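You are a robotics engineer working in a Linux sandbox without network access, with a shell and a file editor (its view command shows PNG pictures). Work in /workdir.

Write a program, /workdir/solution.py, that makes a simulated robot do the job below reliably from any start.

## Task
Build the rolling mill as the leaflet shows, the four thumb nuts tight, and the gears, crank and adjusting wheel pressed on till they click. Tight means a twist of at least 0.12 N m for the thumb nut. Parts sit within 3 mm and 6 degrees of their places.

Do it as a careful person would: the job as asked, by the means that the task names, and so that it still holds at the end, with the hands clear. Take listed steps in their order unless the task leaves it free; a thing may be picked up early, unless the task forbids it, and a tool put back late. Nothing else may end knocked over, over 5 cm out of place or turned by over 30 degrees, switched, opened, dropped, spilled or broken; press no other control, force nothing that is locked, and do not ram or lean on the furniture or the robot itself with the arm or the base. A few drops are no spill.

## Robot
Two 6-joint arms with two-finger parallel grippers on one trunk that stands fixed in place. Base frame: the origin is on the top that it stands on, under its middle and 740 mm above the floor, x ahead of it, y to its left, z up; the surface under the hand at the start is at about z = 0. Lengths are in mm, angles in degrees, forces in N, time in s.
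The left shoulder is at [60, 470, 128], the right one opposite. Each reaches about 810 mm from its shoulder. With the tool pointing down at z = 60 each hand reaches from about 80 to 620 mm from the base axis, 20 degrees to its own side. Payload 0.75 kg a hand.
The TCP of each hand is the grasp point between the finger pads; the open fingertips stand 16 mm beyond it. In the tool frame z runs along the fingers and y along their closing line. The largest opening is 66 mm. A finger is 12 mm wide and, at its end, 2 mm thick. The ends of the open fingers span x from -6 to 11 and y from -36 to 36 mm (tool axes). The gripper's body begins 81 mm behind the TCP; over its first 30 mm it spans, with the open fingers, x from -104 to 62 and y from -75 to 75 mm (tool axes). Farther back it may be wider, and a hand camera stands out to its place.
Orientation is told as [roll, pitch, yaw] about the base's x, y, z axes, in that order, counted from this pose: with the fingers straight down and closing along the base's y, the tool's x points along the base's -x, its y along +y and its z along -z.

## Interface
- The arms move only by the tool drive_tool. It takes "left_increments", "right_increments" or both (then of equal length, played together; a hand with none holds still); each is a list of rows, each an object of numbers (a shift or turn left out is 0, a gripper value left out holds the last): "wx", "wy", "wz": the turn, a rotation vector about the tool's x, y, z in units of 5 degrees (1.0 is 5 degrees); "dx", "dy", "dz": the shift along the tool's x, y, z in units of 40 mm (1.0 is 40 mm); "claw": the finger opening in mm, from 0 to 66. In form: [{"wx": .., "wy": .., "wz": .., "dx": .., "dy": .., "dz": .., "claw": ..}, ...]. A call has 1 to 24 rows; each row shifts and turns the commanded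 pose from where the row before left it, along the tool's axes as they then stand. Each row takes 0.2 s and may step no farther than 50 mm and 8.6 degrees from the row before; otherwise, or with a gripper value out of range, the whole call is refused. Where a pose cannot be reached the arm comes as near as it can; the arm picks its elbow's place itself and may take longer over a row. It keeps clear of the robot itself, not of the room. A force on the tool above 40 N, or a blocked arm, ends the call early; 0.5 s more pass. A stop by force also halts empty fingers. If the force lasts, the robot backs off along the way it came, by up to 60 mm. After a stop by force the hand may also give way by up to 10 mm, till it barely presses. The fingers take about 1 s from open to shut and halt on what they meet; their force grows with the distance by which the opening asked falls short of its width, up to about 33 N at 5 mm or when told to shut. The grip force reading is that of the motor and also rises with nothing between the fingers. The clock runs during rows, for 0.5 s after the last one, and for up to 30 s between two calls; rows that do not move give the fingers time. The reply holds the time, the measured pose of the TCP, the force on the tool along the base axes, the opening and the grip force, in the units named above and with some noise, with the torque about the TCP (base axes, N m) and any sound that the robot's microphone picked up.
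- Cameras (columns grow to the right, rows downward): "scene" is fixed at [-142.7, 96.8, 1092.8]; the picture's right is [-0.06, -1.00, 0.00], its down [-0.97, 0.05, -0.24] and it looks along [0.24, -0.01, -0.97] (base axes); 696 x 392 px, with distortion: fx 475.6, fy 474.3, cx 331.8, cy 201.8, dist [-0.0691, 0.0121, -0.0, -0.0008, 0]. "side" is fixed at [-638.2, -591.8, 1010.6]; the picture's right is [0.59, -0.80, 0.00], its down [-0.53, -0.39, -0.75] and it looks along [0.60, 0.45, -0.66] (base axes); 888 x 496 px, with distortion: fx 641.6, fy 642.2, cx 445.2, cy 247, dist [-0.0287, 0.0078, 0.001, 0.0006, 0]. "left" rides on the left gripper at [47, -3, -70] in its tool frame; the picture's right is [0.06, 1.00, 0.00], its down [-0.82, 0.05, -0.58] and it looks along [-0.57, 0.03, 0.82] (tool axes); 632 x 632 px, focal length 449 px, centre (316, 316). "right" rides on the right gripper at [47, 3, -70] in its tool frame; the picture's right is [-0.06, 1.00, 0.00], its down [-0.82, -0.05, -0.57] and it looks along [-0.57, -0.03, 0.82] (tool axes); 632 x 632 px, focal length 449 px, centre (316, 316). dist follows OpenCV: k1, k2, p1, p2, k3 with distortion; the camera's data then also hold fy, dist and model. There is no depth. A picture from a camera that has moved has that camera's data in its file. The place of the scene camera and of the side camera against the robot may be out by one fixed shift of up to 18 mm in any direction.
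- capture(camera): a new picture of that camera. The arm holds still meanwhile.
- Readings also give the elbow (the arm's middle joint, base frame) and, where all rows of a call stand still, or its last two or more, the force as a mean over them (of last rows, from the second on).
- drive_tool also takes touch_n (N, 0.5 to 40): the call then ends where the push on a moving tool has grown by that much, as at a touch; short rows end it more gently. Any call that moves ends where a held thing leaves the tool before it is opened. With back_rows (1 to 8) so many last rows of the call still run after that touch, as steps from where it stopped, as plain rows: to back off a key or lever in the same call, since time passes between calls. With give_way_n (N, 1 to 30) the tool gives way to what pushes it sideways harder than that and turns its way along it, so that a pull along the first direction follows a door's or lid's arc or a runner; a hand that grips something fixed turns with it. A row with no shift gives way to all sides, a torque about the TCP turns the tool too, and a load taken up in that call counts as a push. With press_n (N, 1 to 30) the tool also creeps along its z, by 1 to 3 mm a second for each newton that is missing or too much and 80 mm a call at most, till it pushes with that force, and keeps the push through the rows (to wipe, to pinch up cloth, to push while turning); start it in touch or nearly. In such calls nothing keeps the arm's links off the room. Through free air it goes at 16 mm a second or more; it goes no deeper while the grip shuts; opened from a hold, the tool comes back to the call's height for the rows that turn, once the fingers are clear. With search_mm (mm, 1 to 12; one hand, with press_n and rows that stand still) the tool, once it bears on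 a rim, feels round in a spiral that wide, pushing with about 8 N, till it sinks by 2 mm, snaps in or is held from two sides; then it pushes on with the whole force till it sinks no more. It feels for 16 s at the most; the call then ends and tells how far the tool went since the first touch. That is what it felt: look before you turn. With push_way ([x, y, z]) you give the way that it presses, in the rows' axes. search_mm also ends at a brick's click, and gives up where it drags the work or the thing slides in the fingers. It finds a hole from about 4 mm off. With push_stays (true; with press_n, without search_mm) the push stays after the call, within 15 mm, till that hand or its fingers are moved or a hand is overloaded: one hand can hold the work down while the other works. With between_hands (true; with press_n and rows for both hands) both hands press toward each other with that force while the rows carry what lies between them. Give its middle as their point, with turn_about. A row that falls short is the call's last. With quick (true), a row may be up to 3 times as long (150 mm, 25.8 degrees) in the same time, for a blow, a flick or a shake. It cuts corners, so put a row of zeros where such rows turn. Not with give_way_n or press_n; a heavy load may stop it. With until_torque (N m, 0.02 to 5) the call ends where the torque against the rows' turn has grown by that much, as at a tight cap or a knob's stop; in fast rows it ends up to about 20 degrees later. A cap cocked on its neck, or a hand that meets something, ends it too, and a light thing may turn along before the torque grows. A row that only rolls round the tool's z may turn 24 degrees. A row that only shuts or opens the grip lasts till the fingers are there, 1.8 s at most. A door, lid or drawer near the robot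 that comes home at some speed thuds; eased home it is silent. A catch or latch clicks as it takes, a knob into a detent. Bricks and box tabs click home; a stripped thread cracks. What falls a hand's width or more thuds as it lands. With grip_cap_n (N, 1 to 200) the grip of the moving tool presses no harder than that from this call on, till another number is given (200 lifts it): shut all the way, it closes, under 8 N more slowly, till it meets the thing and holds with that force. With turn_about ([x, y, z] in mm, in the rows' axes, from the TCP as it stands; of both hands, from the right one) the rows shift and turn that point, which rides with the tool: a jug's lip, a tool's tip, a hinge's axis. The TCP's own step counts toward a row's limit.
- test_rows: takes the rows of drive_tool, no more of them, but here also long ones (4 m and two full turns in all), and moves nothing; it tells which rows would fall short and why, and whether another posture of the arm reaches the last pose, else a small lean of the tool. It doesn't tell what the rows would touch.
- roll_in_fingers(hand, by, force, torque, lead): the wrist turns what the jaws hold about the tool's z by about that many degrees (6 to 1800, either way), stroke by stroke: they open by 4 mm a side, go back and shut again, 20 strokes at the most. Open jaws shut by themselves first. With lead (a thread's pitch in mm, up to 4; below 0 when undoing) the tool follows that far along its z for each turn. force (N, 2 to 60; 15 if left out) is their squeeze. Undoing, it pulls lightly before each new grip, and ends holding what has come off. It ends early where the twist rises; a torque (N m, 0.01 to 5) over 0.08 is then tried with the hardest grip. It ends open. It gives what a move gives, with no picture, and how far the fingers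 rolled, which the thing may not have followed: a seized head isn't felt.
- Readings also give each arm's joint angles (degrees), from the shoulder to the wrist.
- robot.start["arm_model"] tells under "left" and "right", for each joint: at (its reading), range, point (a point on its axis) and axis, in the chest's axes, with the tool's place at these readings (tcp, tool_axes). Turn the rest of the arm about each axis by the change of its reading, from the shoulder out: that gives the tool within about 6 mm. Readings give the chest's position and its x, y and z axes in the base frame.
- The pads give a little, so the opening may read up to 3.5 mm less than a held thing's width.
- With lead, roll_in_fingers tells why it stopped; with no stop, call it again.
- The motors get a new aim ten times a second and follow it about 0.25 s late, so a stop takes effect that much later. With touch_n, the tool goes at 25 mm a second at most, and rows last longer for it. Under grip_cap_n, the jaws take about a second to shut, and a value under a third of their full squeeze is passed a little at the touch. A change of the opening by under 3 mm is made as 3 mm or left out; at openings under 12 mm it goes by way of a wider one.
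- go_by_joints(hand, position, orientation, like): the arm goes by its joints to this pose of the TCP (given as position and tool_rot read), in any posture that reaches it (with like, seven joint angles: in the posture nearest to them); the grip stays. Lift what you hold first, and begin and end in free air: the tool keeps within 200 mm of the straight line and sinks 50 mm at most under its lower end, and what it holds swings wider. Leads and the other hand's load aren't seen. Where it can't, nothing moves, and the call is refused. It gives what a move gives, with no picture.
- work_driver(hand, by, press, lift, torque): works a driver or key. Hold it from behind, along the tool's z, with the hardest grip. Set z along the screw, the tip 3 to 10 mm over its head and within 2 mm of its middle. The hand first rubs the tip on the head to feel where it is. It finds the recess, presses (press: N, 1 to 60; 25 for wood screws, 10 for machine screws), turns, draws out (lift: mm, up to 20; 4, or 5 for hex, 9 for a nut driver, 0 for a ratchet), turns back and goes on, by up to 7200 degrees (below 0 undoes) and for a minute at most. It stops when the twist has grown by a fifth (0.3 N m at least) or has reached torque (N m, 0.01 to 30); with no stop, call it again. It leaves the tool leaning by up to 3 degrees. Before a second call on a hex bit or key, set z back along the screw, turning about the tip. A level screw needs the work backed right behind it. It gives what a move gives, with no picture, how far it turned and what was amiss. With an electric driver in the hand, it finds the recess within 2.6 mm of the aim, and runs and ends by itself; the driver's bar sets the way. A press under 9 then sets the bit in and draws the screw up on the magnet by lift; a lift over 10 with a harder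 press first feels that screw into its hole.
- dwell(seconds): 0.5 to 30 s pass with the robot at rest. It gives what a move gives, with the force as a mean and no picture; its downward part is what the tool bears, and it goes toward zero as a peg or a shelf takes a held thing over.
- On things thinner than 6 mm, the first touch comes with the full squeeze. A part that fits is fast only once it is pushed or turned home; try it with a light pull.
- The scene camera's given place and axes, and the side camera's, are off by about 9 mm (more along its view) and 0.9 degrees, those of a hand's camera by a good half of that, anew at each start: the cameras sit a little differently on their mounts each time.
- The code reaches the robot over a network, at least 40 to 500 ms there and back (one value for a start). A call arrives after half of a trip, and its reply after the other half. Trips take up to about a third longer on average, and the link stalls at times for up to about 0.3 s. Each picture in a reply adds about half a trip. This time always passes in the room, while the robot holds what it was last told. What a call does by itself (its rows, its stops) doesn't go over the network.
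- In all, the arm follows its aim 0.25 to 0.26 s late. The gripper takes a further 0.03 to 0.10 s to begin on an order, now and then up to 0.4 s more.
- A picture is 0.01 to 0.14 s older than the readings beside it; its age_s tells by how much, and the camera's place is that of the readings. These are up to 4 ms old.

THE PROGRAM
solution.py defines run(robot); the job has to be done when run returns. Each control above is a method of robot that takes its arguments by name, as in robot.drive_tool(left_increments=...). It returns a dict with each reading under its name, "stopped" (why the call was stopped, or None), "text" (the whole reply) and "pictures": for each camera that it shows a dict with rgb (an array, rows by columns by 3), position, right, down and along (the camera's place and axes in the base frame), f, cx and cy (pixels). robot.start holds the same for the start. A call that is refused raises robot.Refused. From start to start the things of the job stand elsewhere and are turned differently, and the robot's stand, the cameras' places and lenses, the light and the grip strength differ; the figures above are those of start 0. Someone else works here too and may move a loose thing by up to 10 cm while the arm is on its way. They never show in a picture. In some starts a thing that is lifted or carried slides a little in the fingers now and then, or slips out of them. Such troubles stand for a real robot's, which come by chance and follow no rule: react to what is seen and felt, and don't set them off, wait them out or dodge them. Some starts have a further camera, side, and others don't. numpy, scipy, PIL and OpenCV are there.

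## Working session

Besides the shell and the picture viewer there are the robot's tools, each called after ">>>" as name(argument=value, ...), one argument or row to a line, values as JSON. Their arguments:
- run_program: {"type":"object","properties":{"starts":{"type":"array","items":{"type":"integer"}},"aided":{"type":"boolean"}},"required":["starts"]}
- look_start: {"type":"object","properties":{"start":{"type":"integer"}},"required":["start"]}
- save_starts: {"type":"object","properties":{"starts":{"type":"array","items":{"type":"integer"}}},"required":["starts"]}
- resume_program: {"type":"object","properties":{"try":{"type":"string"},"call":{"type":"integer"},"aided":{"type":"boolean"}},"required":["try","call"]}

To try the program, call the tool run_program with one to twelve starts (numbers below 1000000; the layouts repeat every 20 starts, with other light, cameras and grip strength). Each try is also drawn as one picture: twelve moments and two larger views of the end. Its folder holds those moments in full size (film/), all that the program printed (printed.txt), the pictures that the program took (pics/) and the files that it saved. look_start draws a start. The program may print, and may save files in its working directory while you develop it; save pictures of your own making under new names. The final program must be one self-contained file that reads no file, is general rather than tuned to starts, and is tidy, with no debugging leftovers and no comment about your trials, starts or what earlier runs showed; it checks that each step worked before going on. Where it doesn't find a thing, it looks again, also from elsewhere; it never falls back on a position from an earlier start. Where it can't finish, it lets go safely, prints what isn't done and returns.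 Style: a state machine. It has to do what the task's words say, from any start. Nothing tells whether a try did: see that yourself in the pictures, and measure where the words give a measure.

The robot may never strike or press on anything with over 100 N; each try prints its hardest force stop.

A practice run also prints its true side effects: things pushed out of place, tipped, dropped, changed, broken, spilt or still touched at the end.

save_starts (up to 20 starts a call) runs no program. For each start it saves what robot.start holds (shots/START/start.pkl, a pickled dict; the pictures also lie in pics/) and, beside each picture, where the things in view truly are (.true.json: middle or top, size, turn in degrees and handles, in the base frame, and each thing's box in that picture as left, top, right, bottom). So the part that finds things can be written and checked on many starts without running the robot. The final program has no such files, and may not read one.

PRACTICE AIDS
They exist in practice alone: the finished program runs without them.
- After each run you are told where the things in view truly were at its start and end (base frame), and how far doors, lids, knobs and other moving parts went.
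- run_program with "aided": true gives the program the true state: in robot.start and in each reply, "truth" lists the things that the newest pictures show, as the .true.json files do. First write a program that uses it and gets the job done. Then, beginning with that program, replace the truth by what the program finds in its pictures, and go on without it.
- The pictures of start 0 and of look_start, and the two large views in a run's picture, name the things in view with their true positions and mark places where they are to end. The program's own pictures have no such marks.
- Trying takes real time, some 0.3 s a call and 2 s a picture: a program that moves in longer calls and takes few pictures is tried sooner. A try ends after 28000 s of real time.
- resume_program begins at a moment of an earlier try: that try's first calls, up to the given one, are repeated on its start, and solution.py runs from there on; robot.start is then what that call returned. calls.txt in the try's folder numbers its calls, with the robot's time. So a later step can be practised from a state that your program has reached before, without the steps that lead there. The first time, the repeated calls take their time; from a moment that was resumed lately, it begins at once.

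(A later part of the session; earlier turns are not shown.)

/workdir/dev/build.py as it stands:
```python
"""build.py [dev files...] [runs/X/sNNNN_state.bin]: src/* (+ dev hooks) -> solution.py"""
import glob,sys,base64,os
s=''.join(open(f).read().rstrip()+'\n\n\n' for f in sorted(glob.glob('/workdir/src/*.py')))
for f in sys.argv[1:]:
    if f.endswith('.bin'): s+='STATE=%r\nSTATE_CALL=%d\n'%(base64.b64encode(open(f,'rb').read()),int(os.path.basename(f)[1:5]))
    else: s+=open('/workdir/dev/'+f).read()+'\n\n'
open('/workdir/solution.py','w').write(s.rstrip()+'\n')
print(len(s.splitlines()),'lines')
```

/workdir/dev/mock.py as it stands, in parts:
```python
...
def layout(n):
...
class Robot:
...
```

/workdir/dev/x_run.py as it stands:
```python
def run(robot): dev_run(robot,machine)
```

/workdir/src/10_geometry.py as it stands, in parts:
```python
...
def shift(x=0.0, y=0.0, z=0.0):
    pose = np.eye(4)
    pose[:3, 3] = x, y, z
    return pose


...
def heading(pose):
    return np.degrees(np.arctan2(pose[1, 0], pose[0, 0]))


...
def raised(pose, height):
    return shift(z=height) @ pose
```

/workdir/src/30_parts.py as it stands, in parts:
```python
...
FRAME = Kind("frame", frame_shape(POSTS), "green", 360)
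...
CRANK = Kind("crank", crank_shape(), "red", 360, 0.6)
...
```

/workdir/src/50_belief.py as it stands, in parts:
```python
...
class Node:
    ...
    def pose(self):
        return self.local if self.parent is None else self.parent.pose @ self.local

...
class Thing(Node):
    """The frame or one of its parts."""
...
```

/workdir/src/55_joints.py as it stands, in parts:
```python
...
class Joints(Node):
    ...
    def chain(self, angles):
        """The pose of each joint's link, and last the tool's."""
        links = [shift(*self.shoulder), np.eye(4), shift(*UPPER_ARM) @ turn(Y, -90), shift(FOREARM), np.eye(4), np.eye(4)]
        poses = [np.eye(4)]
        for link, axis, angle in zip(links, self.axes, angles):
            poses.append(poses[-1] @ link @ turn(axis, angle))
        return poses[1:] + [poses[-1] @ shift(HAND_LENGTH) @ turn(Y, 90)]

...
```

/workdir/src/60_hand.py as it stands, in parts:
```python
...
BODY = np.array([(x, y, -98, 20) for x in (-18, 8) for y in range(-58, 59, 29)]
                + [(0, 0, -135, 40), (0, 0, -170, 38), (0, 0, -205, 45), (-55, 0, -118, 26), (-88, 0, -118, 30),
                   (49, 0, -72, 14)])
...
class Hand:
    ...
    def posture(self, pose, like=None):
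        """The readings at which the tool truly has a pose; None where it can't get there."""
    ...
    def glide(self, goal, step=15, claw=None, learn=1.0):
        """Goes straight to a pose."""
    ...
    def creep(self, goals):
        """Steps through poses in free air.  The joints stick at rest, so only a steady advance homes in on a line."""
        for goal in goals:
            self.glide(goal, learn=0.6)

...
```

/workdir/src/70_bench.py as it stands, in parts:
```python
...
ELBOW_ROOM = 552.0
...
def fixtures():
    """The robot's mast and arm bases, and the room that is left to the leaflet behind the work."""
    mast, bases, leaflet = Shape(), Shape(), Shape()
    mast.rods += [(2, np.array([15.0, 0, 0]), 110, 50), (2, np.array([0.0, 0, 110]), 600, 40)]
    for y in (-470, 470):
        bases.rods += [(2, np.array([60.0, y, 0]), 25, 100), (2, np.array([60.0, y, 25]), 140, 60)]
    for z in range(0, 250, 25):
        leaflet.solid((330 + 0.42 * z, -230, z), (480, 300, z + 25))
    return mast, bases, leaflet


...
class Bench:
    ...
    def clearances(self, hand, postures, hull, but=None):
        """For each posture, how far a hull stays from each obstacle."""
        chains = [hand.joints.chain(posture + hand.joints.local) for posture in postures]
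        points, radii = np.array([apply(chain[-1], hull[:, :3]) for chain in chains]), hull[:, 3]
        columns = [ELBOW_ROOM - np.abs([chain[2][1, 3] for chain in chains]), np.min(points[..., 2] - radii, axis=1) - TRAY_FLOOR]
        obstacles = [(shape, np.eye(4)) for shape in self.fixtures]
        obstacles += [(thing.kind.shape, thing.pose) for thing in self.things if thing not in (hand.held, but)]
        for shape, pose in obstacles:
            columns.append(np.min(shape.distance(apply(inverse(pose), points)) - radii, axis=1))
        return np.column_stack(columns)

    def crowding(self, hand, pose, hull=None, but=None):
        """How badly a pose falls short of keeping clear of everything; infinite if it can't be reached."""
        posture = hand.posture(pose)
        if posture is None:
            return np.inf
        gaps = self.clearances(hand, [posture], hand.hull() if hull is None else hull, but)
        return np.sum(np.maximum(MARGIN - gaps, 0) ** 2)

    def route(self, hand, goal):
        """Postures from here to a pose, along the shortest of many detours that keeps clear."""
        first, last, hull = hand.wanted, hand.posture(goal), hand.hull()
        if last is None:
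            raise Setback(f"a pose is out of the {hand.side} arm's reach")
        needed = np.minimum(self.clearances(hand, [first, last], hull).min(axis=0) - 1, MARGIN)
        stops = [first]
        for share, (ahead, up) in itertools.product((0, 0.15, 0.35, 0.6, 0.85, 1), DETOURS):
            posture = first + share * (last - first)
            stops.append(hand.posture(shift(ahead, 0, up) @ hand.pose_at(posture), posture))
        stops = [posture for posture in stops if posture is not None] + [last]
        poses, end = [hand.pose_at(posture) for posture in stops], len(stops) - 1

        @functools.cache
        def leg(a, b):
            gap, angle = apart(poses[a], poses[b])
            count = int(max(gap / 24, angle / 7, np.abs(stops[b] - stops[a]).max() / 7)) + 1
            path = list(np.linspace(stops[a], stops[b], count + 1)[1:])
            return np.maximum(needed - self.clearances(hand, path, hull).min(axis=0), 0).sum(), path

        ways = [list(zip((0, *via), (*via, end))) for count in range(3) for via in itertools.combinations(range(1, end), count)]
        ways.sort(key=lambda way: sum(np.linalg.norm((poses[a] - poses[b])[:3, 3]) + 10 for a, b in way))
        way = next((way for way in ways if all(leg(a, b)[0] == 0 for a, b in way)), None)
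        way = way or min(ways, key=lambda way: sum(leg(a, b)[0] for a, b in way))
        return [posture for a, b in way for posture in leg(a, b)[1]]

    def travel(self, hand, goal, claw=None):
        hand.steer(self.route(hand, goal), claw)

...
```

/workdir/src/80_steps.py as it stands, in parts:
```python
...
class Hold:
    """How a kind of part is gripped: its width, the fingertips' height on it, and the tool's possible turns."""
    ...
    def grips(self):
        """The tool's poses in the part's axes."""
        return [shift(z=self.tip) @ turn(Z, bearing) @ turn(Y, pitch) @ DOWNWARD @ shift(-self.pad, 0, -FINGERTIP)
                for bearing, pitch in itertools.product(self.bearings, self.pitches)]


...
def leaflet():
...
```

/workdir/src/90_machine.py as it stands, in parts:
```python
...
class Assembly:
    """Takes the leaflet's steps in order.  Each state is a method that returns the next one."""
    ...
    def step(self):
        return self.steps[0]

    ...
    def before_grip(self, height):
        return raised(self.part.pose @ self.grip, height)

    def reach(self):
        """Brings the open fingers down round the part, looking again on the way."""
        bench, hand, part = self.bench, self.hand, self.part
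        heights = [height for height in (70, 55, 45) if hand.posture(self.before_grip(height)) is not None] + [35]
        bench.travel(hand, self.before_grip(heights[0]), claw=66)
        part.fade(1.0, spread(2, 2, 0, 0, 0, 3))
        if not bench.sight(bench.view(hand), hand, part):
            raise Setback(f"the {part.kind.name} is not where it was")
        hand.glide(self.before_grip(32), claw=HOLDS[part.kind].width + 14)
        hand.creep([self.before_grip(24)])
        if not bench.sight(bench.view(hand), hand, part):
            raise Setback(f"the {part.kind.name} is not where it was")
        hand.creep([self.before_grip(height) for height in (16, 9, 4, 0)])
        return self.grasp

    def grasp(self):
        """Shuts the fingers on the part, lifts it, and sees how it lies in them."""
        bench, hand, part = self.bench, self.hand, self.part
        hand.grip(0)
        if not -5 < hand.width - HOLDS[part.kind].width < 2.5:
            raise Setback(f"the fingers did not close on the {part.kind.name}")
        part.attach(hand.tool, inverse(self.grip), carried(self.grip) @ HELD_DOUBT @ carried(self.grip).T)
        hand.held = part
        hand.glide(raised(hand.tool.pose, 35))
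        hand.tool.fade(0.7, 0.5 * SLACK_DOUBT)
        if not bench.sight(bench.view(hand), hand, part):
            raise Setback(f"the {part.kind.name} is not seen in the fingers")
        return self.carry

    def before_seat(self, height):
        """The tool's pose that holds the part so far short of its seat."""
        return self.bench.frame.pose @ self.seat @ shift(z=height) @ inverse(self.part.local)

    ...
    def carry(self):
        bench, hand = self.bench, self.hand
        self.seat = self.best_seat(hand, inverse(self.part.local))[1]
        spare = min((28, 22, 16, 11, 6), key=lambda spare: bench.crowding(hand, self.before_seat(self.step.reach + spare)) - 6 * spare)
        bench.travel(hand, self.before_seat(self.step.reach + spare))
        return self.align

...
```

View /workdir/pics/a.png

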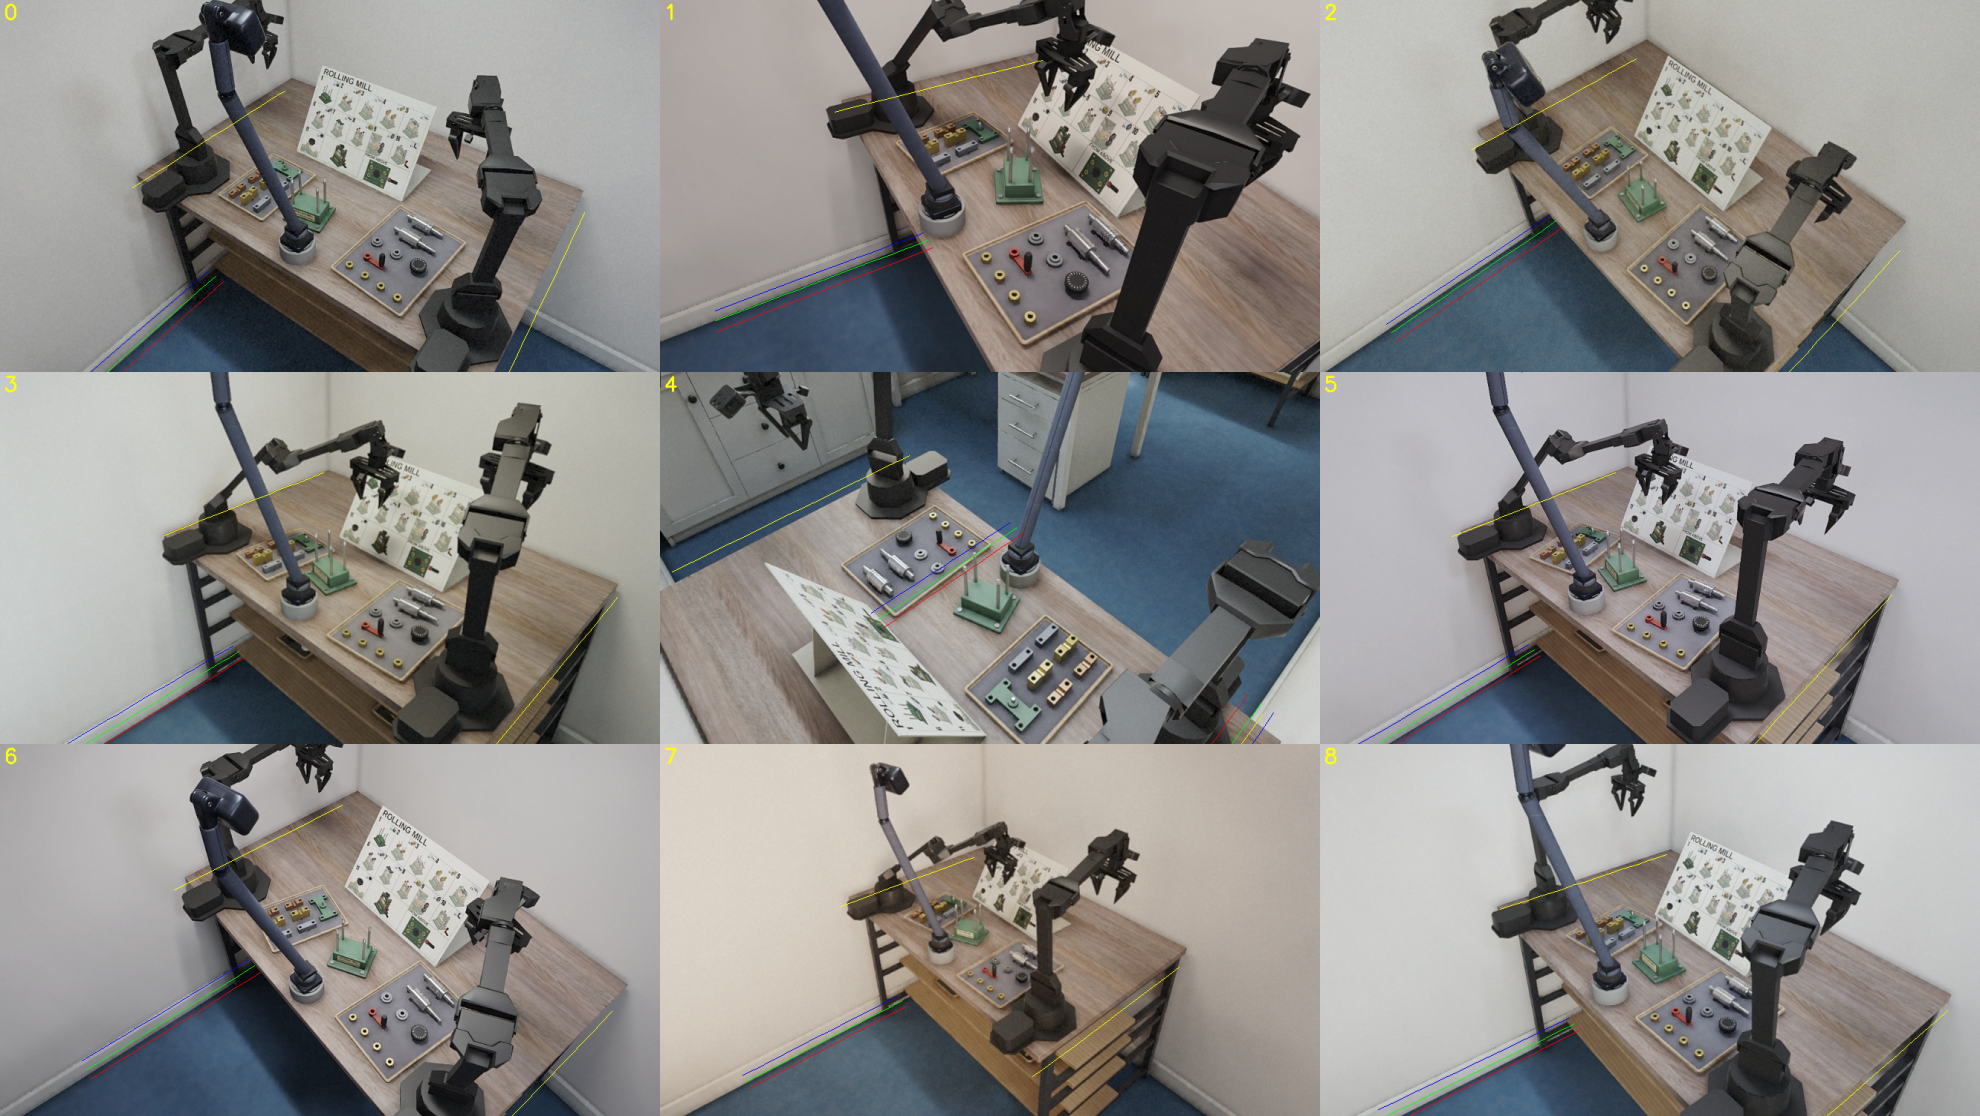

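```bash
cd /workdir; python3 - <<'EOF'
p='src/70_bench.py'; s=open(p).read()
s=s.replace("columns = [ELBOW_ROOM - np.abs([chain[2][1, 3] for chain in chains]), np.min","columns = [[ELBOW_ROOM - chain[2][1, 3] for chain in chains], np.min")
s=s.replace('''    def route(self''','''    def roomiest(self, hand, poses):
        """The first of some poses that keeps clear, else the least crowded."""
        return min(poses, key=lambda pose: self.crowding(hand, pose))

    def route(self''')
open(p,'w').write(s)
p='src/90_machine.py'; s=open(p).read()
s=s.replace('''        spare = min((28, 22, 16, 11, 6), key=lambda spare: bench.crowding(hand, self.before_seat(self.step.reach + spare)) - 6 * spare)
        bench.travel(hand, self.before_seat(self.step.reach + spare))
''','''        bench.travel(hand, bench.roomiest(hand, [self.before_seat(self.step.reach + spare) for spare in (28, 22, 16, 11, 6)]))
''')
s=s.replace('''        heights = [height for height in (70, 55, 45) if hand.posture(self.before_grip(height)) is not None] + [35]
        bench.travel(hand, self.before_grip(heights[0]), claw=66)
''','''        bench.travel(hand, bench.roomiest(hand, [self.before_grip(height) for height in (70, 55, 44, 36)]), claw=66)
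''')
s=s.replace("hand.glide(self.before_grip(32), claw","hand.glide(self.before_grip(30), claw").replace("hand.creep([self.before_grip(24)])","hand.creep([self.before_grip(23)])")
s=s.replace("hand.glide(raised(hand.tool.pose, 35))","hand.glide(raised(hand.tool.pose, 30))")
open(p,'w').write(s)
EOF
cat > /tmp/c.py <<'EOF'
import sys; sys.argv=['x']; __name__='m'
exec(open('/workdir/dev/mock.py').read())
for n in (13,17,16):
    r=Robot(n); M=r.m=Assembly(r); b=M.bench
    for k,T in layout(n):
        if k in(FRAME,CRANK): b.things.append(Thing(b.belief,k,T,np.eye(6)))
    b.frame,c=b.things; h=b.hands['right']; st=leaflet()[-2]; print(n,c.pose[:2,3],heading(c.pose))
    for bearing in (180,162,198,150,210):
      row=''
      for pitch in (10,14,20,27,34):
        g=Hold(20.6,2.3,(bearing,),(pitch,)).grips()[0]
        a=b.clearances(h,[h.posture(c.pose@g)],BODY)[0]; s=b.clearances(h,[h.posture(b.frame.pose@st.seat@shift(z=st.reach+11)@g)],BODY)[0]
        row+=' | p%d mast %4.0f leaf %4.0f floor %3.0f'%(pitch,a[2],s[4],s[1])
      print(bearing,row)
EOF
python3 /tmp/c.py
```

```text
13 [  68.5 -170.3] -89.0
180  | p10 mast    1 leaf  -10 floor  20 | p14 mast   -8 leaf   -9 floor  27 | p20 mast  -16 leaf   -7 floor  37 | p27 mast  -22 leaf    3 floor  49 | p34 mast  -26 leaf    9 floor  62
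162  | p10 mast   29 leaf  -22 floor  22 | p14 mast   25 leaf  -22 floor  28 | p20 mast   22 leaf  -24 floor  38 | p27 mast   18 leaf  -20 floor  49 | p34 mast    8 leaf  -14 floor  61
198  | p10 mast   -8 leaf   -3 floor  22 | p14 mast  -19 leaf    2 floor  28 | p20 mast  -33 leaf   12 floor  38 | p27 mast  -44 leaf   22 floor  49 | p34 mast  -52 leaf   32 floor  61
150  | p10 mast   39 leaf  -25 floor  24 | p14 mast   34 leaf  -29 floor  30 | p20 mast   26 leaf  -39 floor  39 | p27 mast   18 leaf  -36 floor  49 | p34 mast   12 leaf  -38 floor  60
210  | p10 mast   -2 leaf    6 floor  24 | p14 mast  -11 leaf   14 floor  30 | p20 mast  -21 leaf   25 floor  39 | p27 mast  -28 leaf   36 floor  49 | p34 mast  -32 leaf   47 floor  60
17 [  74.  -166.4] -87.0
180  | p10 mast   -0 leaf  141 floor  20 | p14 mast   -9 leaf  144 floor  27 | p20 mast  -17 leaf  149 floor  37 | p27 mast  -23 leaf  153 floor  49 | p34 mast  -27 leaf  158 floor  62
162  | p10 mast   27 leaf  134 floor  22 | p14 mast   24 leaf  133 floor  28 | p20 mast   21 leaf  134 floor  38 | p27 mast   16 leaf  135 floor  49 | p34 mast    6 leaf  135 floor  61
198  | p10 mast   -9 leaf  155 floor  22 | p14 mast  -21 leaf  160 floor  28 | p20 mast  -35 leaf  167 floor  38 | p27 mast  -46 leaf  176 floor  49 | p34 mast  -54 leaf  183 floor  61
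150  | p10 mast   38 leaf  126 floor  24 | p14 mast   32 leaf  125 floor  30 | p20 mast   24 leaf  124 floor  39 | p27 mast   16 leaf  121 floor  49 | p34 mast   11 leaf  119 floor  60
210  | p10 mast   -3 leaf  166 floor  24 | p14 mast  -13 leaf  172 floor  30 | p20 mast  -23 leaf  181 floor  39 | p27 mast  -29 leaf  191 floor  49 | p34 mast  -34 leaf  201 floor  60
16 [  81.7 -170.3] -88.0
180  | p10 mast    8 leaf    9 floor  20 | p14 mast    1 leaf   14 floor  27 | p20 mast   -7 leaf   20 floor  37 | p27 mast  -12 leaf   26 floor  49 | p34 mast  -16 leaf   34 floor  62
162  | p10 mast   37 leaf    3 floor  22 | p14 mast   34 leaf    4 floor  28 | p20 mast   31 leaf    5 floor  38 | p27 mast   21 leaf    9 floor  49 | p34 mast   13 leaf   12 floor  61
198  | p10 mast   -5 leaf   24 floor  22 | p14 mast  -16 leaf   29 floor  28 | p20 mast  -29 leaf   36 floor  38 | p27 mast  -39 leaf   47 floor  49 | p34 mast  -48 leaf   58 floor  61
150  | p10 mast   43 leaf   -2 floor  24 | p14 mast   38 leaf   -2 floor  30 | p20 mast   31 leaf   -6 floor  39 | p27 mast   24 leaf  -13 floor  49 | p34 mast   19 leaf  -10 floor  60
210  | p10 mast   -1 leaf   33 floor  24 | p14 mast  -11 leaf   39 floor  30 | p20 mast  -21 leaf   49 floor  39 | p27 mast  -30 leaf   62 floor  49 | p34 mast  -36 leaf   72 floor  60
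```

```bash
cd /workdir; sed -i 's/mast.rods += \[(2, np.array(\[15.0, 0, 0\]), 110, 50), (2, np.array(\[0.0, 0, 110\]), 600, 40)\]/mast.rods += [(2, np.array([15.0, 0, 0]), 65, 50), (2, np.array([3.0, 0, 65]), 600, 40)]/' src/70_bench.py; grep -n "mast.rods" src/70_bench.py; (python3 dev/mock.py 0 3 6 13 > /tmp/m1.txt &  python3 dev/mock.py 12 15 17 18 > /tmp/m2.txt; wait); cat /tmp/m1.txt /tmp/m2.txt;  python3 dev/build.py hooks.py x_run.py
```

```text
16:    mast.rods += [(2, np.array([15.0, 0, 0]), 65, 50), (2, np.array([3.0, 0, 65]), 600, 40)]
0 [129.  60.] -80 calls 523 q3 22 21s ['route reach bottom col0 gap 2 (ends 2)', 'grasp thumb  gap 2.5 col14', 'grasp thumb  gap 2.5 col14', 'g14', 'g14', 'c14', 'a0']
3 [154.  36.] -103 calls 522 q3 36 43s ['route reach bottom col0 gap 4 (ends 4)', 'grasp thumb  gap 2.5 col14', 'grasp thumb  gap 2.5 col14', 'route reach gear col15 gap 6 (ends -3)', 'g14', 'g14', 'c14', 'a0']
6 [169.  -2.] -61 calls 528 q3 35 58s ['route reach bottom col0 gap 7 (ends 7)', 'grasp thumb  gap 2.5 col14', 'grasp thumb  gap 2.5 col14', 'route reach gear col16 gap 2 (ends -0)', 'g14', 'g14', 'route carry gear col4 gap 5 (ends 54)', 'c14', 'a0']
13 [202.  14.] -62 calls 519 q3 39 51s ['grasp thumb  gap 2.5 col14', 'grasp thumb  gap 2.5 col14', 'route reach thumb  col2 gap -0 (ends 14)', 'route carry thumb  col2 gap 2 (ends 14)', 'route reach gear col16 gap 2 (ends -0)', 'g14', 'g20', 'route reach crank col2 gap -1 (ends -1)', 'grasp crank gap -6.3 col2', 'c27', 'route carry crank col4 gap 3 (ends 3)', 'route reach adjust col4 gap 6 (ends 4)', 'a0']
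12 [172.  46.] -116 calls 522 q3 22 40s ['route reach bottom col0 gap 2 (ends 2)', 'grasp thumb  gap 2.5 col14', 'grasp thumb  gap 2.5 col14', 'g14', 'g14', 'c14', 'a0']
15 [134.  11.] -88 calls 527 q3 47 42s ['route reach bottom col0 gap 7 (ends 7)', 'grasp thumb  gap 2.5 col14', 'grasp thumb  gap 2.5 col14', 'g14', 'g14', 'route reach crank col2 gap 2 (ends 2)', 'grasp crank gap 2.3 col2', 'c14', 'a0']
17 [141.  29.] -95 calls 522 q3 43 50s ['route reach bottom col0 gap 4 (ends 4)', 'grasp thumb  gap 2.5 col14', 'grasp thumb  gap 2.5 col14', 'route reach thumb  col2 gap 1 (ends 14)', 'route carry thumb  col2 gap 6 (ends 14)', 'g14', 'g14', 'c14', 'a0']
18 [202.  39.] -115 calls 519 q3 26 30s ['route reach bottom col0 gap -6 (ends -6)', 'grasp thumb  gap 2.5 col14', 'grasp thumb  gap 2.5 col14', 'route reach gear col16 gap 7 (ends -0)', 'g14', 'g14', 'c14', 'a0']
1584 lines
```

>>> run_program(
  starts=[20,21,26,28],
)

```text
start 20: the program ran to its end; ended at 326 s after 160 calls; force stops 0; side effects: mill roll low is still touched; picture: runs/017_start20/film.png
truly, at the start (base frame, mm): mill frame middle [129.0, 60.0, 73.0], turned -80.0 degrees; bottom bearing middle [68.0, 297.0, 16.0], turned -90.0 degrees; bottom bearing middle [153.0, 297.0, 16.0], turned -90.0 degrees; spacer bearing middle [68.0, 245.0, 23.0], turned -90.0 degrees; spacer bearing middle [153.0, 245.0, 23.0], turned -90.0 degrees; pressure block middle [67.0, 193.0, 17.0], turned -90.0 degrees; pressure block middle [152.0, 193.0, 17.0], turned -90.0 degrees; plain roller middle [210.0, -248.0, 22.0], turned -5.0 degrees; grooved roller middle [276.0, -246.0, 22.0], turned -5.0 degrees; yoke middle [234.0, 244.0, 22.0], turned -90.0 degrees; thumb nut middle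 [36.0, -149.0, 13.0], turned -95.0 degrees; thumb nut middle [31.0, -201.0, 13.0], turned -95.0 degrees; thumb nut middle [26.0, -252.0, 13.0], turned -95.0 degrees; thumb nut middle [21.0, -304.0, 13.0], turned -95.0 degrees; gear middle [151.0, -163.0, 13.0], turned -95.0 degrees; gear middle [145.0, -229.0, 13.0], turned -95.0 degrees
truly, at the end (base frame, mm): mill frame middle [129.0, 60.0, 73.0], turned -80.0 degrees; bottom bearing middle [122.0, 99.0, 60.0], turned -80.0 degrees; bottom bearing middle [136.0, 20.0, 60.0], turned -80.0 degrees; spacer bearing middle [68.0, 245.0, 23.0], turned -90.0 degrees; spacer bearing middle [153.0, 245.0, 23.0], turned -90.0 degrees; pressure block middle [67.0, 193.0, 17.0], turned -90.0 degrees; pressure block middle [152.0, 193.0, 17.0], turned -90.0 degrees; plain roller middle [133.0, 47.0, 83.0], turned 11.0 degrees; grooved roller middle [276.0, -246.0, 22.0], turned -5.0 degrees; yoke middle [234.0, 244.0, 22.0], turned -90.0 degrees; thumb nut middle [36.0, -149.0, 13.0], turned -95.0 degrees; thumb nut middle [31.0, -201.0, 13.0], turned -95.0 degrees; thumb nut middle [26.0, -252.0, 13.0], turned -95.0 degrees; thumb nut middle [21.0, -304.0, 13.0], turned -95.0 degrees; gear middle [151.0, -163.0, 13.0], turned -95.0 degrees; gear middle [145.0, -229.0, 13.0], turned -95.0 degrees
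SETBACK insert the plain roller does not go down
real 444 s, 160 calls

start 21: the program ran to its end; ended at 187 s after 65 calls; force stops 0; side effects: mill low is still touched; picture: runs/017_start21/film.png
truly, at the start (base frame, mm): mill frame middle [203.0, 16.0, 73.0], turned -117.0 degrees; bottom bearing middle [55.0, 284.0, 16.0], turned -82.0 degrees; bottom bearing middle [139.0, 296.0, 16.0], turned -82.0 degrees; spacer bearing middle [62.0, 232.0, 23.0], turned -82.0 degrees; spacer bearing middle [146.0, 244.0, 23.0], turned -82.0 degrees; pressure block middle [70.0, 181.0, 17.0], turned -82.0 degrees; pressure block middle [154.0, 193.0, 17.0], turned -82.0 degrees; plain roller middle [213.0, -228.0, 22.0], turned 1.0 degrees; grooved roller middle [278.0, -218.0, 22.0], turned 1.0 degrees; yoke middle [227.0, 256.0, 22.0], turned -82.0 degrees; thumb nut middle [29.0, -148.0, 13.0], turned -89.0 degrees; thumb nut middle [30.0, -200.0, 13.0], turned -89.0 degrees; thumb nut middle [31.0, -252.0, 13.0], turned -89.0 degrees; thumb nut middle [32.0, -304.0, 13.0], turned -89.0 degrees; gear middle [145.0, -150.0, 13.0], turned -89.0 degrees; gear middle [146.0, -216.0, 13.0], turned -89.0 degrees
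truly, at the end (base frame, mm): mill frame middle [203.0, 16.0, 73.0], turned -117.0 degrees; bottom bearing middle [185.0, -20.0, 115.0], turned 62.0 degrees; bottom bearing middle [139.0, 296.0, 16.0], turned -82.0 degrees; spacer bearing middle [62.0, 232.0, 23.0], turned -82.0 degrees; spacer bearing middle [146.0, 244.0, 23.0], turned -82.0 degrees; pressure block middle [70.0, 181.0, 17.0], turned -82.0 degrees; pressure block middle [154.0, 193.0, 17.0], turned -82.0 degrees; plain roller middle [213.0, -228.0, 22.0], turned 1.0 degrees; grooved roller middle [278.0, -218.0, 22.0], turned 1.0 degrees; yoke middle [227.0, 256.0, 22.0], turned -82.0 degrees; thumb nut middle [29.0, -148.0, 13.0], turned -89.0 degrees; thumb nut middle [30.0, -200.0, 13.0], turned -89.0 degrees; thumb nut middle [31.0, -252.0, 13.0], turned -89.0 degrees; thumb nut middle [32.0, -304.0, 13.0], turned -89.0 degrees; gear middle [145.0, -150.0, 13.0], turned -89.0 degrees; gear middle [146.0, -216.0, 13.0], turned -89.0 degrees
SETBACK insert the bottom bearing does not go down
real 266 s, 65 calls

start 26: the program ran to its end; ended at 369 s after 183 calls; force stops 0; side effects: mill mid is still touched; picture: runs/017_start26/film.png
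truly, at the start (base frame, mm): mill frame middle [169.0, -1.0, 73.0], turned -61.0 degrees; bottom bearing middle [69.0, 294.0, 16.0], turned -103.0 degrees; bottom bearing middle [152.0, 275.0, 16.0], turned -103.0 degrees; spacer bearing middle [58.0, 243.0, 23.0], turned -103.0 degrees; spacer bearing middle [141.0, 225.0, 23.0], turned -103.0 degrees; pressure block middle [47.0, 192.0, 17.0], turned -103.0 degrees; pressure block middle [130.0, 174.0, 17.0], turned -103.0 degrees; plain roller middle [216.0, -251.0, 22.0], turned -3.0 degrees; grooved roller middle [282.0, -246.0, 22.0], turned -3.0 degrees; yoke middle [220.0, 207.0, 22.0], turned -103.0 degrees; thumb nut middle [38.0, -158.0, 13.0], turned -93.0 degrees; thumb nut middle [36.0, -210.0, 13.0], turned -93.0 degrees; thumb nut middle [33.0, -262.0, 13.0], turned -93.0 degrees; thumb nut middle [30.0, -314.0, 13.0], turned -93.0 degrees; gear middle [154.0, -169.0, 13.0], turned -93.0 degrees; gear middle [150.0, -234.0, 13.0], turned -93.0 degrees
truly, at the end (base frame, mm): mill frame middle [169.0, -1.0, 73.0], turned -61.0 degrees; bottom bearing middle [149.0, 33.0, 60.0], turned -61.0 degrees; bottom bearing middle [188.0, -37.0, 60.0], turned 119.0 degrees; spacer bearing middle [58.0, 243.0, 23.0], turned -103.0 degrees; spacer bearing middle [188.0, -36.0, 152.0], turned -61.0 degrees; pressure block middle [47.0, 192.0, 17.0], turned -103.0 degrees; pressure block middle [130.0, 174.0, 17.0], turned -103.0 degrees; plain roller middle [176.0, -14.0, 70.0], turned 29.0 degrees; grooved roller middle [282.0, -246.0, 22.0], turned -3.0 degrees; yoke middle [220.0, 207.0, 22.0], turned -103.0 degrees; thumb nut middle [38.0, -158.0, 13.0], turned -93.0 degrees; thumb nut middle [36.0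, -210.0, 13.0], turned -93.0 degrees; thumb nut middle [33.0, -262.0, 13.0], turned -93.0 degrees; thumb nut middle [30.0, -314.0, 13.0], turned -93.0 degrees; gear middle [154.0, -169.0, 13.0], turned -93.0 degrees; gear middle [150.0, -234.0, 13.0], turned -93.0 degrees
SETBACK insert the spacer bearing does not go down
real 493 s, 183 calls

start 28: the program ran to its end; ended at 316 s after 176 calls; force stops 0; side effects: mill mid is still touched; picture: runs/017_start28/film.png
truly, at the start (base frame, mm): mill frame middle [173.0, 8.0, 73.0], turned -94.0 degrees; bottom bearing middle [84.0, 275.0, 16.0], turned -80.0 degrees; bottom bearing middle [168.0, 291.0, 16.0], turned -80.0 degrees; spacer bearing middle [94.0, 224.0, 23.0], turned -80.0 degrees; spacer bearing middle [177.0, 240.0, 23.0], turned -80.0 degrees; pressure block middle [103.0, 173.0, 17.0], turned -80.0 degrees; pressure block middle [187.0, 189.0, 17.0], turned -80.0 degrees; plain roller middle [216.0, -234.0, 22.0], turned 3.0 degrees; grooved roller middle [280.0, -222.0, 22.0], turned 3.0 degrees; yoke middle [257.0, 254.0, 22.0], turned -80.0 degrees; thumb nut middle [29.0, -160.0, 13.0], turned -87.0 degrees; thumb nut middle [31.0, -212.0, 13.0], turned -87.0 degrees; thumb nut middle [34.0, -264.0, 13.0], turned -87.0 degrees; thumb nut middle [37.0, -316.0, 13.0], turned -87.0 degrees; gear middle [145.0, -158.0, 13.0], turned -87.0 degrees; gear middle [148.0, -224.0, 13.0], turned -87.0 degrees
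truly, at the end (base frame, mm): mill frame middle [173.0, 8.0, 73.0], turned -94.0 degrees; bottom bearing middle [175.0, 49.0, 60.0], turned 86.0 degrees; bottom bearing middle [170.0, -32.0, 60.0], turned -94.0 degrees; spacer bearing middle [94.0, 224.0, 23.0], turned -80.0 degrees; spacer bearing middle [170.0, -32.0, 135.0], turned -93.0 degrees; pressure block middle [103.0, 173.0, 17.0], turned -80.0 degrees; pressure block middle [187.0, 189.0, 17.0], turned -80.0 degrees; plain roller middle [172.0, -7.0, 70.0], turned -4.0 degrees; grooved roller middle [280.0, -222.0, 22.0], turned 3.0 degrees; yoke middle [257.0, 254.0, 22.0], turned -80.0 degrees; thumb nut middle [29.0, -160.0, 13.0], turned -87.0 degrees; thumb nut middle [31.0, -212.0, 13.0], turned -87.0 degrees; thumb nut middle [34.0, -264.0, 13.0], turned -87.0 degrees; thumb nut middle [37.0, -316.0, 13.0], turned -87.0 degrees; gear middle [145.0, -158.0, 13.0], turned -87.0 degrees; gear middle [148.0, -224.0, 13.0], turned -87.0 degrees
SETBACK insert the spacer bearing does not go down
real 435 s, 176 calls
```

```bash
cd /workdir; for s in 21 26 28; do echo "--- $s"; grep -v "sight" runs/017_start$s/log.txt | tail -22 | cut -c1-190; done; echo --- 20; tail -32 runs/017_start20/log.txt | cut -c1-190
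```

```text
--- 21
[  35  197]    admit pressure block 0.73  597 [ 68.97 179.15   6.29] -81.4
[  35  197] == choose bottom bearing 
[  35  197] == reach bottom bearing 
[  37  215]    travel l [ 50.76 281.23  71.32] off [ 3.41  1.22  0.45 -0.51  0.78  0.42] q [ 92. -25. 146.  -0.  58. -81.]
[  40  218]    creep l 1 off [-0.7  1.4  0.7  0.  -0.1 -0.1]
[  45  224]    creep l 4 off [-0.1  1.1  0.4  0.1  0.3  0.2]
[  45  224] == grasp bottom bearing 
[  46  226]    grip 0 -> 17.8 32.2
[  48  230] == carry bottom bearing inhand [ 0.49 -0.23 -0.97 -0.28  0.01  0.17]
[  49  237]    travel l [188.22 -22.13 192.62] off [ 0.22 -1.41  2.45 -0.14 -0.1  -0.31] q [75. 32. 50.  1. 97. 46.]
[  49  237] == align bottom bearing inhand [ 0.49 -0.23 -0.97 -0.28  0.01  0.17]
[  53  244]    creep l 3 off [ 0.7  0.4 -0.3  0.2 -0.   0.2]
[  58  252]    creep l 4 off [ 0.6 -0.5 -0.5 -0.1 -0.   0.1]
[  58  252] == insert bottom bearing inhand [ 0.54 -0.3  -1.03 -0.48 -0.02  0.06] off seat [ 0.64 -0.53 95.94 -0.06 -0.01  0.14]
[  59  254]      feed lag [ 0.1 -0.5 -1.   0.1  0.2 -0.1] dq [ 0.1  0.  -0.2 -0.2  0.3  0.2] F [3.1, -9.1, 1.0]
[  60  256]      feed lag [-0.2 -0.3 -0.7  0.   0.2 -0.1] dq [ 0.1  0.  -0.2 -0.2  0.3  0.2] F [3.0, -8.1, 1.0]
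[  61  257]      feed lag [ 0.   0.3 -2.2  0.2  0.2 -0.2] dq [ 0.1  0.1 -0.6 -0.2  0.5  0.3] F [1.4, -8.7, -0.8]
[  62  260]      feed lag [ 0.1  0.2  0.3 -0.1  0.3 -0.1] dq [ 0.   0.4 -0.5 -0.1  0.5  0.2] F [1.9, -7.8, 0.4]
[  63  262]      feed lag [ 0.3  0.2  2.9 -0.2  0.4 -0.2] dq [ 0.1  0.6 -0.4 -0.1  0.3  0.2] F [1.8, -4.9, -0.1]
[  64  264]      feed lag [-0.2 -0.7  5.5 -0.5  0.6 -0.2] dq [ 0.1  0.7 -0.1 -0.   0.2  0.3] F [0.8, -0.7, 0.0]
[  64  264]    feed short 58.2
[  65  266] SETBACK the bottom bearing does not go down
--- 26
[ 153  433]    grip 42 -> 41.6 0.1
[ 154  434] == check plain roller 
[ 155  435]    grip 66 -> 65.8 0.0
[ 156  438] == choose spacer bearing  off seat [ 0.24 -0.41  0.48  0.    0.43  0.15]
[ 157  442]    travel r [ 310. -400.  230.] off [ 0.32 -0.04 -2.68  0.12 -0.22 -0.51] q [ 15. -19. 109.   2.  92.  14.]
[ 157  442] == reach spacer bearing 
[ 158  444]    travel l [140.41 222.17 109.53] off [-4.16  1.36 -1.4  -0.17 -0.33  0.2 ] q [ 73. -13. 128.  -2.  65.  59.]
[ 161  448]    creep l 1 off [-0.1 -0.5  0.2  0.  -0.1  0.2]
[ 166  454]    creep l 4 off [ 0.5 -0.3  0.2 -0.2 -0.1  0.2]
[ 166  454] == grasp spacer bearing 
[ 167  456]    grip 0 -> 17.8 33.0
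[ 169  460] == carry spacer bearing inhand [-2.18  0.03 -0.59  0.22 -0.16 -0.31]
[ 170  467]    travel l [188.91 -36.93 205.74] off [ 0.43  1.34 -2.54  0.2   0.35 -0.15] q [ 77.  39.  36.  -1. 105. 105.]
[ 170  467] == align spacer bearing inhand [-2.18  0.03 -0.59  0.22 -0.16 -0.31]
[ 174  475]    creep l 3 off [-0.1 -0.  -0.4  0.3  0.3 -0.2]
[ 179  485]    creep l 4 off [-0.2  0.3  0.4  0.3 -0.2  0.1]
[ 179  485] == insert spacer bearing inhand [-2.41  0.01 -0.29  0.38 -0.2  -0.24] off seat [-0.16  0.35 76.77  0.29 -0.21  0.08]
[ 180  487]      feed lag [-0.7  0.   3.1  0.1 -0.   0.1] dq [-0.1  0.1  0.5  0.1 -0.6 -0.1] F [-0.9, -0.5, -2.0]
[ 181  489]      feed lag [-0.2  0.1  5.4  0.1 -0.1  0.1] dq [-0.  -0.1  1.2  0.1 -1.  -0.1] F [1.5, -7.0, 0.5]
[ 182  490]      feed lag [ 0.   0.7  6.1  0.1 -0.   0.1] dq [ 0.  -0.2  1.5  0.1 -1.3 -0.1] F [1.9, -7.5, -0.2]
[ 182  490]    feed short 71.3
[ 183  493] SETBACK the spacer bearing does not go down
--- 28
[ 146  384]    grip 66 -> 65.8 0.0
[ 147  385] == choose spacer bearing  off seat [-0.35 -0.27 -1.48 -0.    0.34 -0.1 ]
[ 148  389]    travel r [ 310. -400.  230.] off [-0.76  3.49 -5.44 -0.22 -0.01  0.08] q [ 18. -18. 108.  -4.  87.  17.]
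[ 148  389] == reach spacer bearing 
[ 149  391]    travel l [178.89 239.29 109.54] off [ 1.15  1.64  0.13 -0.17  0.18 -0.03] q [ 62. -14. 128.   2.  67.  72.]
[ 152  395]    creep l 1 off [ 0.1 -0.9 -0.2  0.3  0.  -0. ]
[ 157  399]    creep l 4 off [-0.7 -0.4 -0.2 -0.1 -0.   0.1]
[ 157  399] == grasp spacer bearing 
[ 158  401]    grip 0 -> 18.0 33.8
[ 160  405] == carry spacer bearing inhand [-0.85  0.03 -0.42  0.26 -0.2  -0.07]
[ 161  410]    travel l [168.22 -31.54 206.12] off [ 0.86  2.08 -1.02  0.17 -0.12 -0.28] q [ 77.  34.  43.   1. 103.  73.]
[ 161  410] == align spacer bearing inhand [-0.85  0.03 -0.42  0.26 -0.2  -0.07]
[ 165  417]    creep l 3 off [-0.2  0.  -0.5  0.   0.3 -0.2]
[ 170  425]    creep l 4 off [-0.2 -0.1 -0.   0.  -0.1 -0.2]
[ 170  425] == insert spacer bearing inhand [-0.86  0.   -0.45  0.06 -0.09 -0.18] off seat [-0.18 -0.13 76.4   0.04 -0.07 -0.18]
[ 171  427]      feed lag [-0.1 -0.1  2.3  0.  -0.1  0.1] dq [-0.   0.1  0.3  0.  -0.3 -0.1] F [2.3, -8.2, -1.9]
[ 172  428]      feed lag [ 0.2  0.1  2.5  0.1 -0.1  0.2] dq [-0.  -0.   0.5  0.1 -0.4 -0.2] F [3.4, -10.3, 0.7]
[ 173  429]      feed lag [-0.1  0.6  5.   0.3 -0.3  0.3] dq [-0.   0.3  0.5  0.2 -0.4 -0.3] F [1.3, -5.3, -0.5]
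[ 174  431]      feed lag [-0.1  0.9  4.2  0.2 -0.2  0.3] dq [ 0.   0.2  0.5  0.2 -0.4 -0.3] F [2.1, -7.8, -0.8]
[ 175  433]      feed lag [-0.   1.2  5.5  0.2 -0.2  0.3] dq [ 0.   0.2  0.8  0.2 -0.7 -0.2] F [1.9, -5.7, -0.5]
[ 175  433]    feed short 46.7
[ 176  435] SETBACK the spacer bearing does not go down
--- 20
[ 131  400]    travel l [310. 400. 230.] off [-0.65 -0.2  -2.19 -0.07 -0.16  0.14] q [ 16. -19. 109.  -2.  91.  18.]
[ 131  400] == reach plain roller 
[ 132  403]    travel r [ 210.03 -233.14  103.76] off [-0.54 -2.23 -1.12 -0.07  0.43  0.06] q [ 57.  -9. 125.   1.  63. -25.]
[ 133  404]    sight r plain roller True 0.57  944 [ 0.45  1.04 -0.48  0.01  0.23  0.06]
[ 135  406]    creep r 1 off [ 0.1  0.5 -0.  -0.1 -0.1 -0.1]
[ 136  408]    sight r plain roller True 0.67 1102 [-0.65 -0.26 -0.44  0.01  0.34  0.02]
[ 140  411]    creep r 4 off [ 0.2  1.3 -0.3  0.   0.1  0.2]
[ 140  411] == grasp plain roller 
[ 141  413]    grip 0 -> 31.6 31.0
[ 143  417]    sight r plain roller True 0.66 1057 [-0.62 -0.05  0.41 -0.02 -1.67  0.14]
[ 143  417] == carry plain roller inhand [-0.94  0.05 -0.33 -0.02  1.67 -0.14]
[ 144  422]    travel r [130.89  59.14 200.39] off [ 1.55  0.79 -3.46 -0.1  -0.31 -0.62] q [ 82.  39.  35.   2. 102. -16.]
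[ 144  422] == align plain roller inhand [-0.94  0.05 -0.33 -0.02  1.67 -0.14]
[ 145  423]    sight r plain roller True 0.64 1047 [ 0.25  0.07 -0.86  0.    1.92  0.09]
[ 145  423]    sight r frame True 0.79 1044 [ 0.13  0.04  0.54 -0.   -0.02 -0.05]
[ 145  423]    sight r bottom bearing True 0.48  182 [-0.2   0.76 -0.56 -0.03  0.01 -0.18]
[ 151  431]    creep r 6 off [ 1.2  2.  -0.  -0.2  0.2 -0.2]
[ 152  432]    sight r plain roller True 0.68 1057 [-0.22 -0.06  0.63 -0.01 -1.88 -0.11]
[ 152  433]    sight r frame True 0.66 2017 [-0.29 -0.75  0.53 -0.01 -0.06  0.13]
[ 152  433]    sight r bottom bearing True 0.47  112 [ 0.58 -0.14  0.47 -0.15 -0.06 -0.01]
[ 152  433]    sight r bottom bearing True 0.67  554 [-0.21 -0.05  0.36 -0.08 -0.11 -0.05]
[ 156  438]    creep r 4 off [ 0.7 -0.8  0.2 -0.   0.1  0.1]
[ 156  439] == insert plain roller inhand [-0.85  0.02 -0.15 -0.02  1.62 -0.13] off seat [ 0.72 -0.82 17.44 -0.04  0.06  0.05]
[ 157  440]      feed lag [ 1.1 -0.2  2.7  0.2 -0.1  0.1] dq [-0.1  0.4 -0.1  0.2 -0.2  0.1] F [-0.4, -4.5, -5.0]
[ 158  441]      feed lag [-0.6  0.2  5.3  0.3  0.4  0.1] dq [-0.1  0.5  0.2  0.1 -0.2  0.1] F [0.0, -1.0, -3.2]
[ 159  442]      feed lag [-1.9  0.5  7.1  0.3  0.5  0.2] dq [-0.1  0.3  0.9  0.1 -0.5  0.1] F [-0.5, -5.4, -1.0]
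[ 159  442]    feed short 16.6
[ 160  444]    sight r plain roller True 0.63 1055 [-0.42 -0.   -0.29 -0.    0.35 -0.01]
[ 160  444]    sight r frame True 0.68 1632 [-0.33 -0.19 -0.39  0.    0.01  0.06]
[ 160  444]    sight r bottom bearing True 0.62  125 [ 0.16 -0.07  0.2   0.21  0.06  0.07]
[ 160  444]    sight r bottom bearing True 0.65  437 [-0.12 -0.01  0.35 -0.03  0.02 -0.08]
[ 160  444] SETBACK the plain roller does not go down
```

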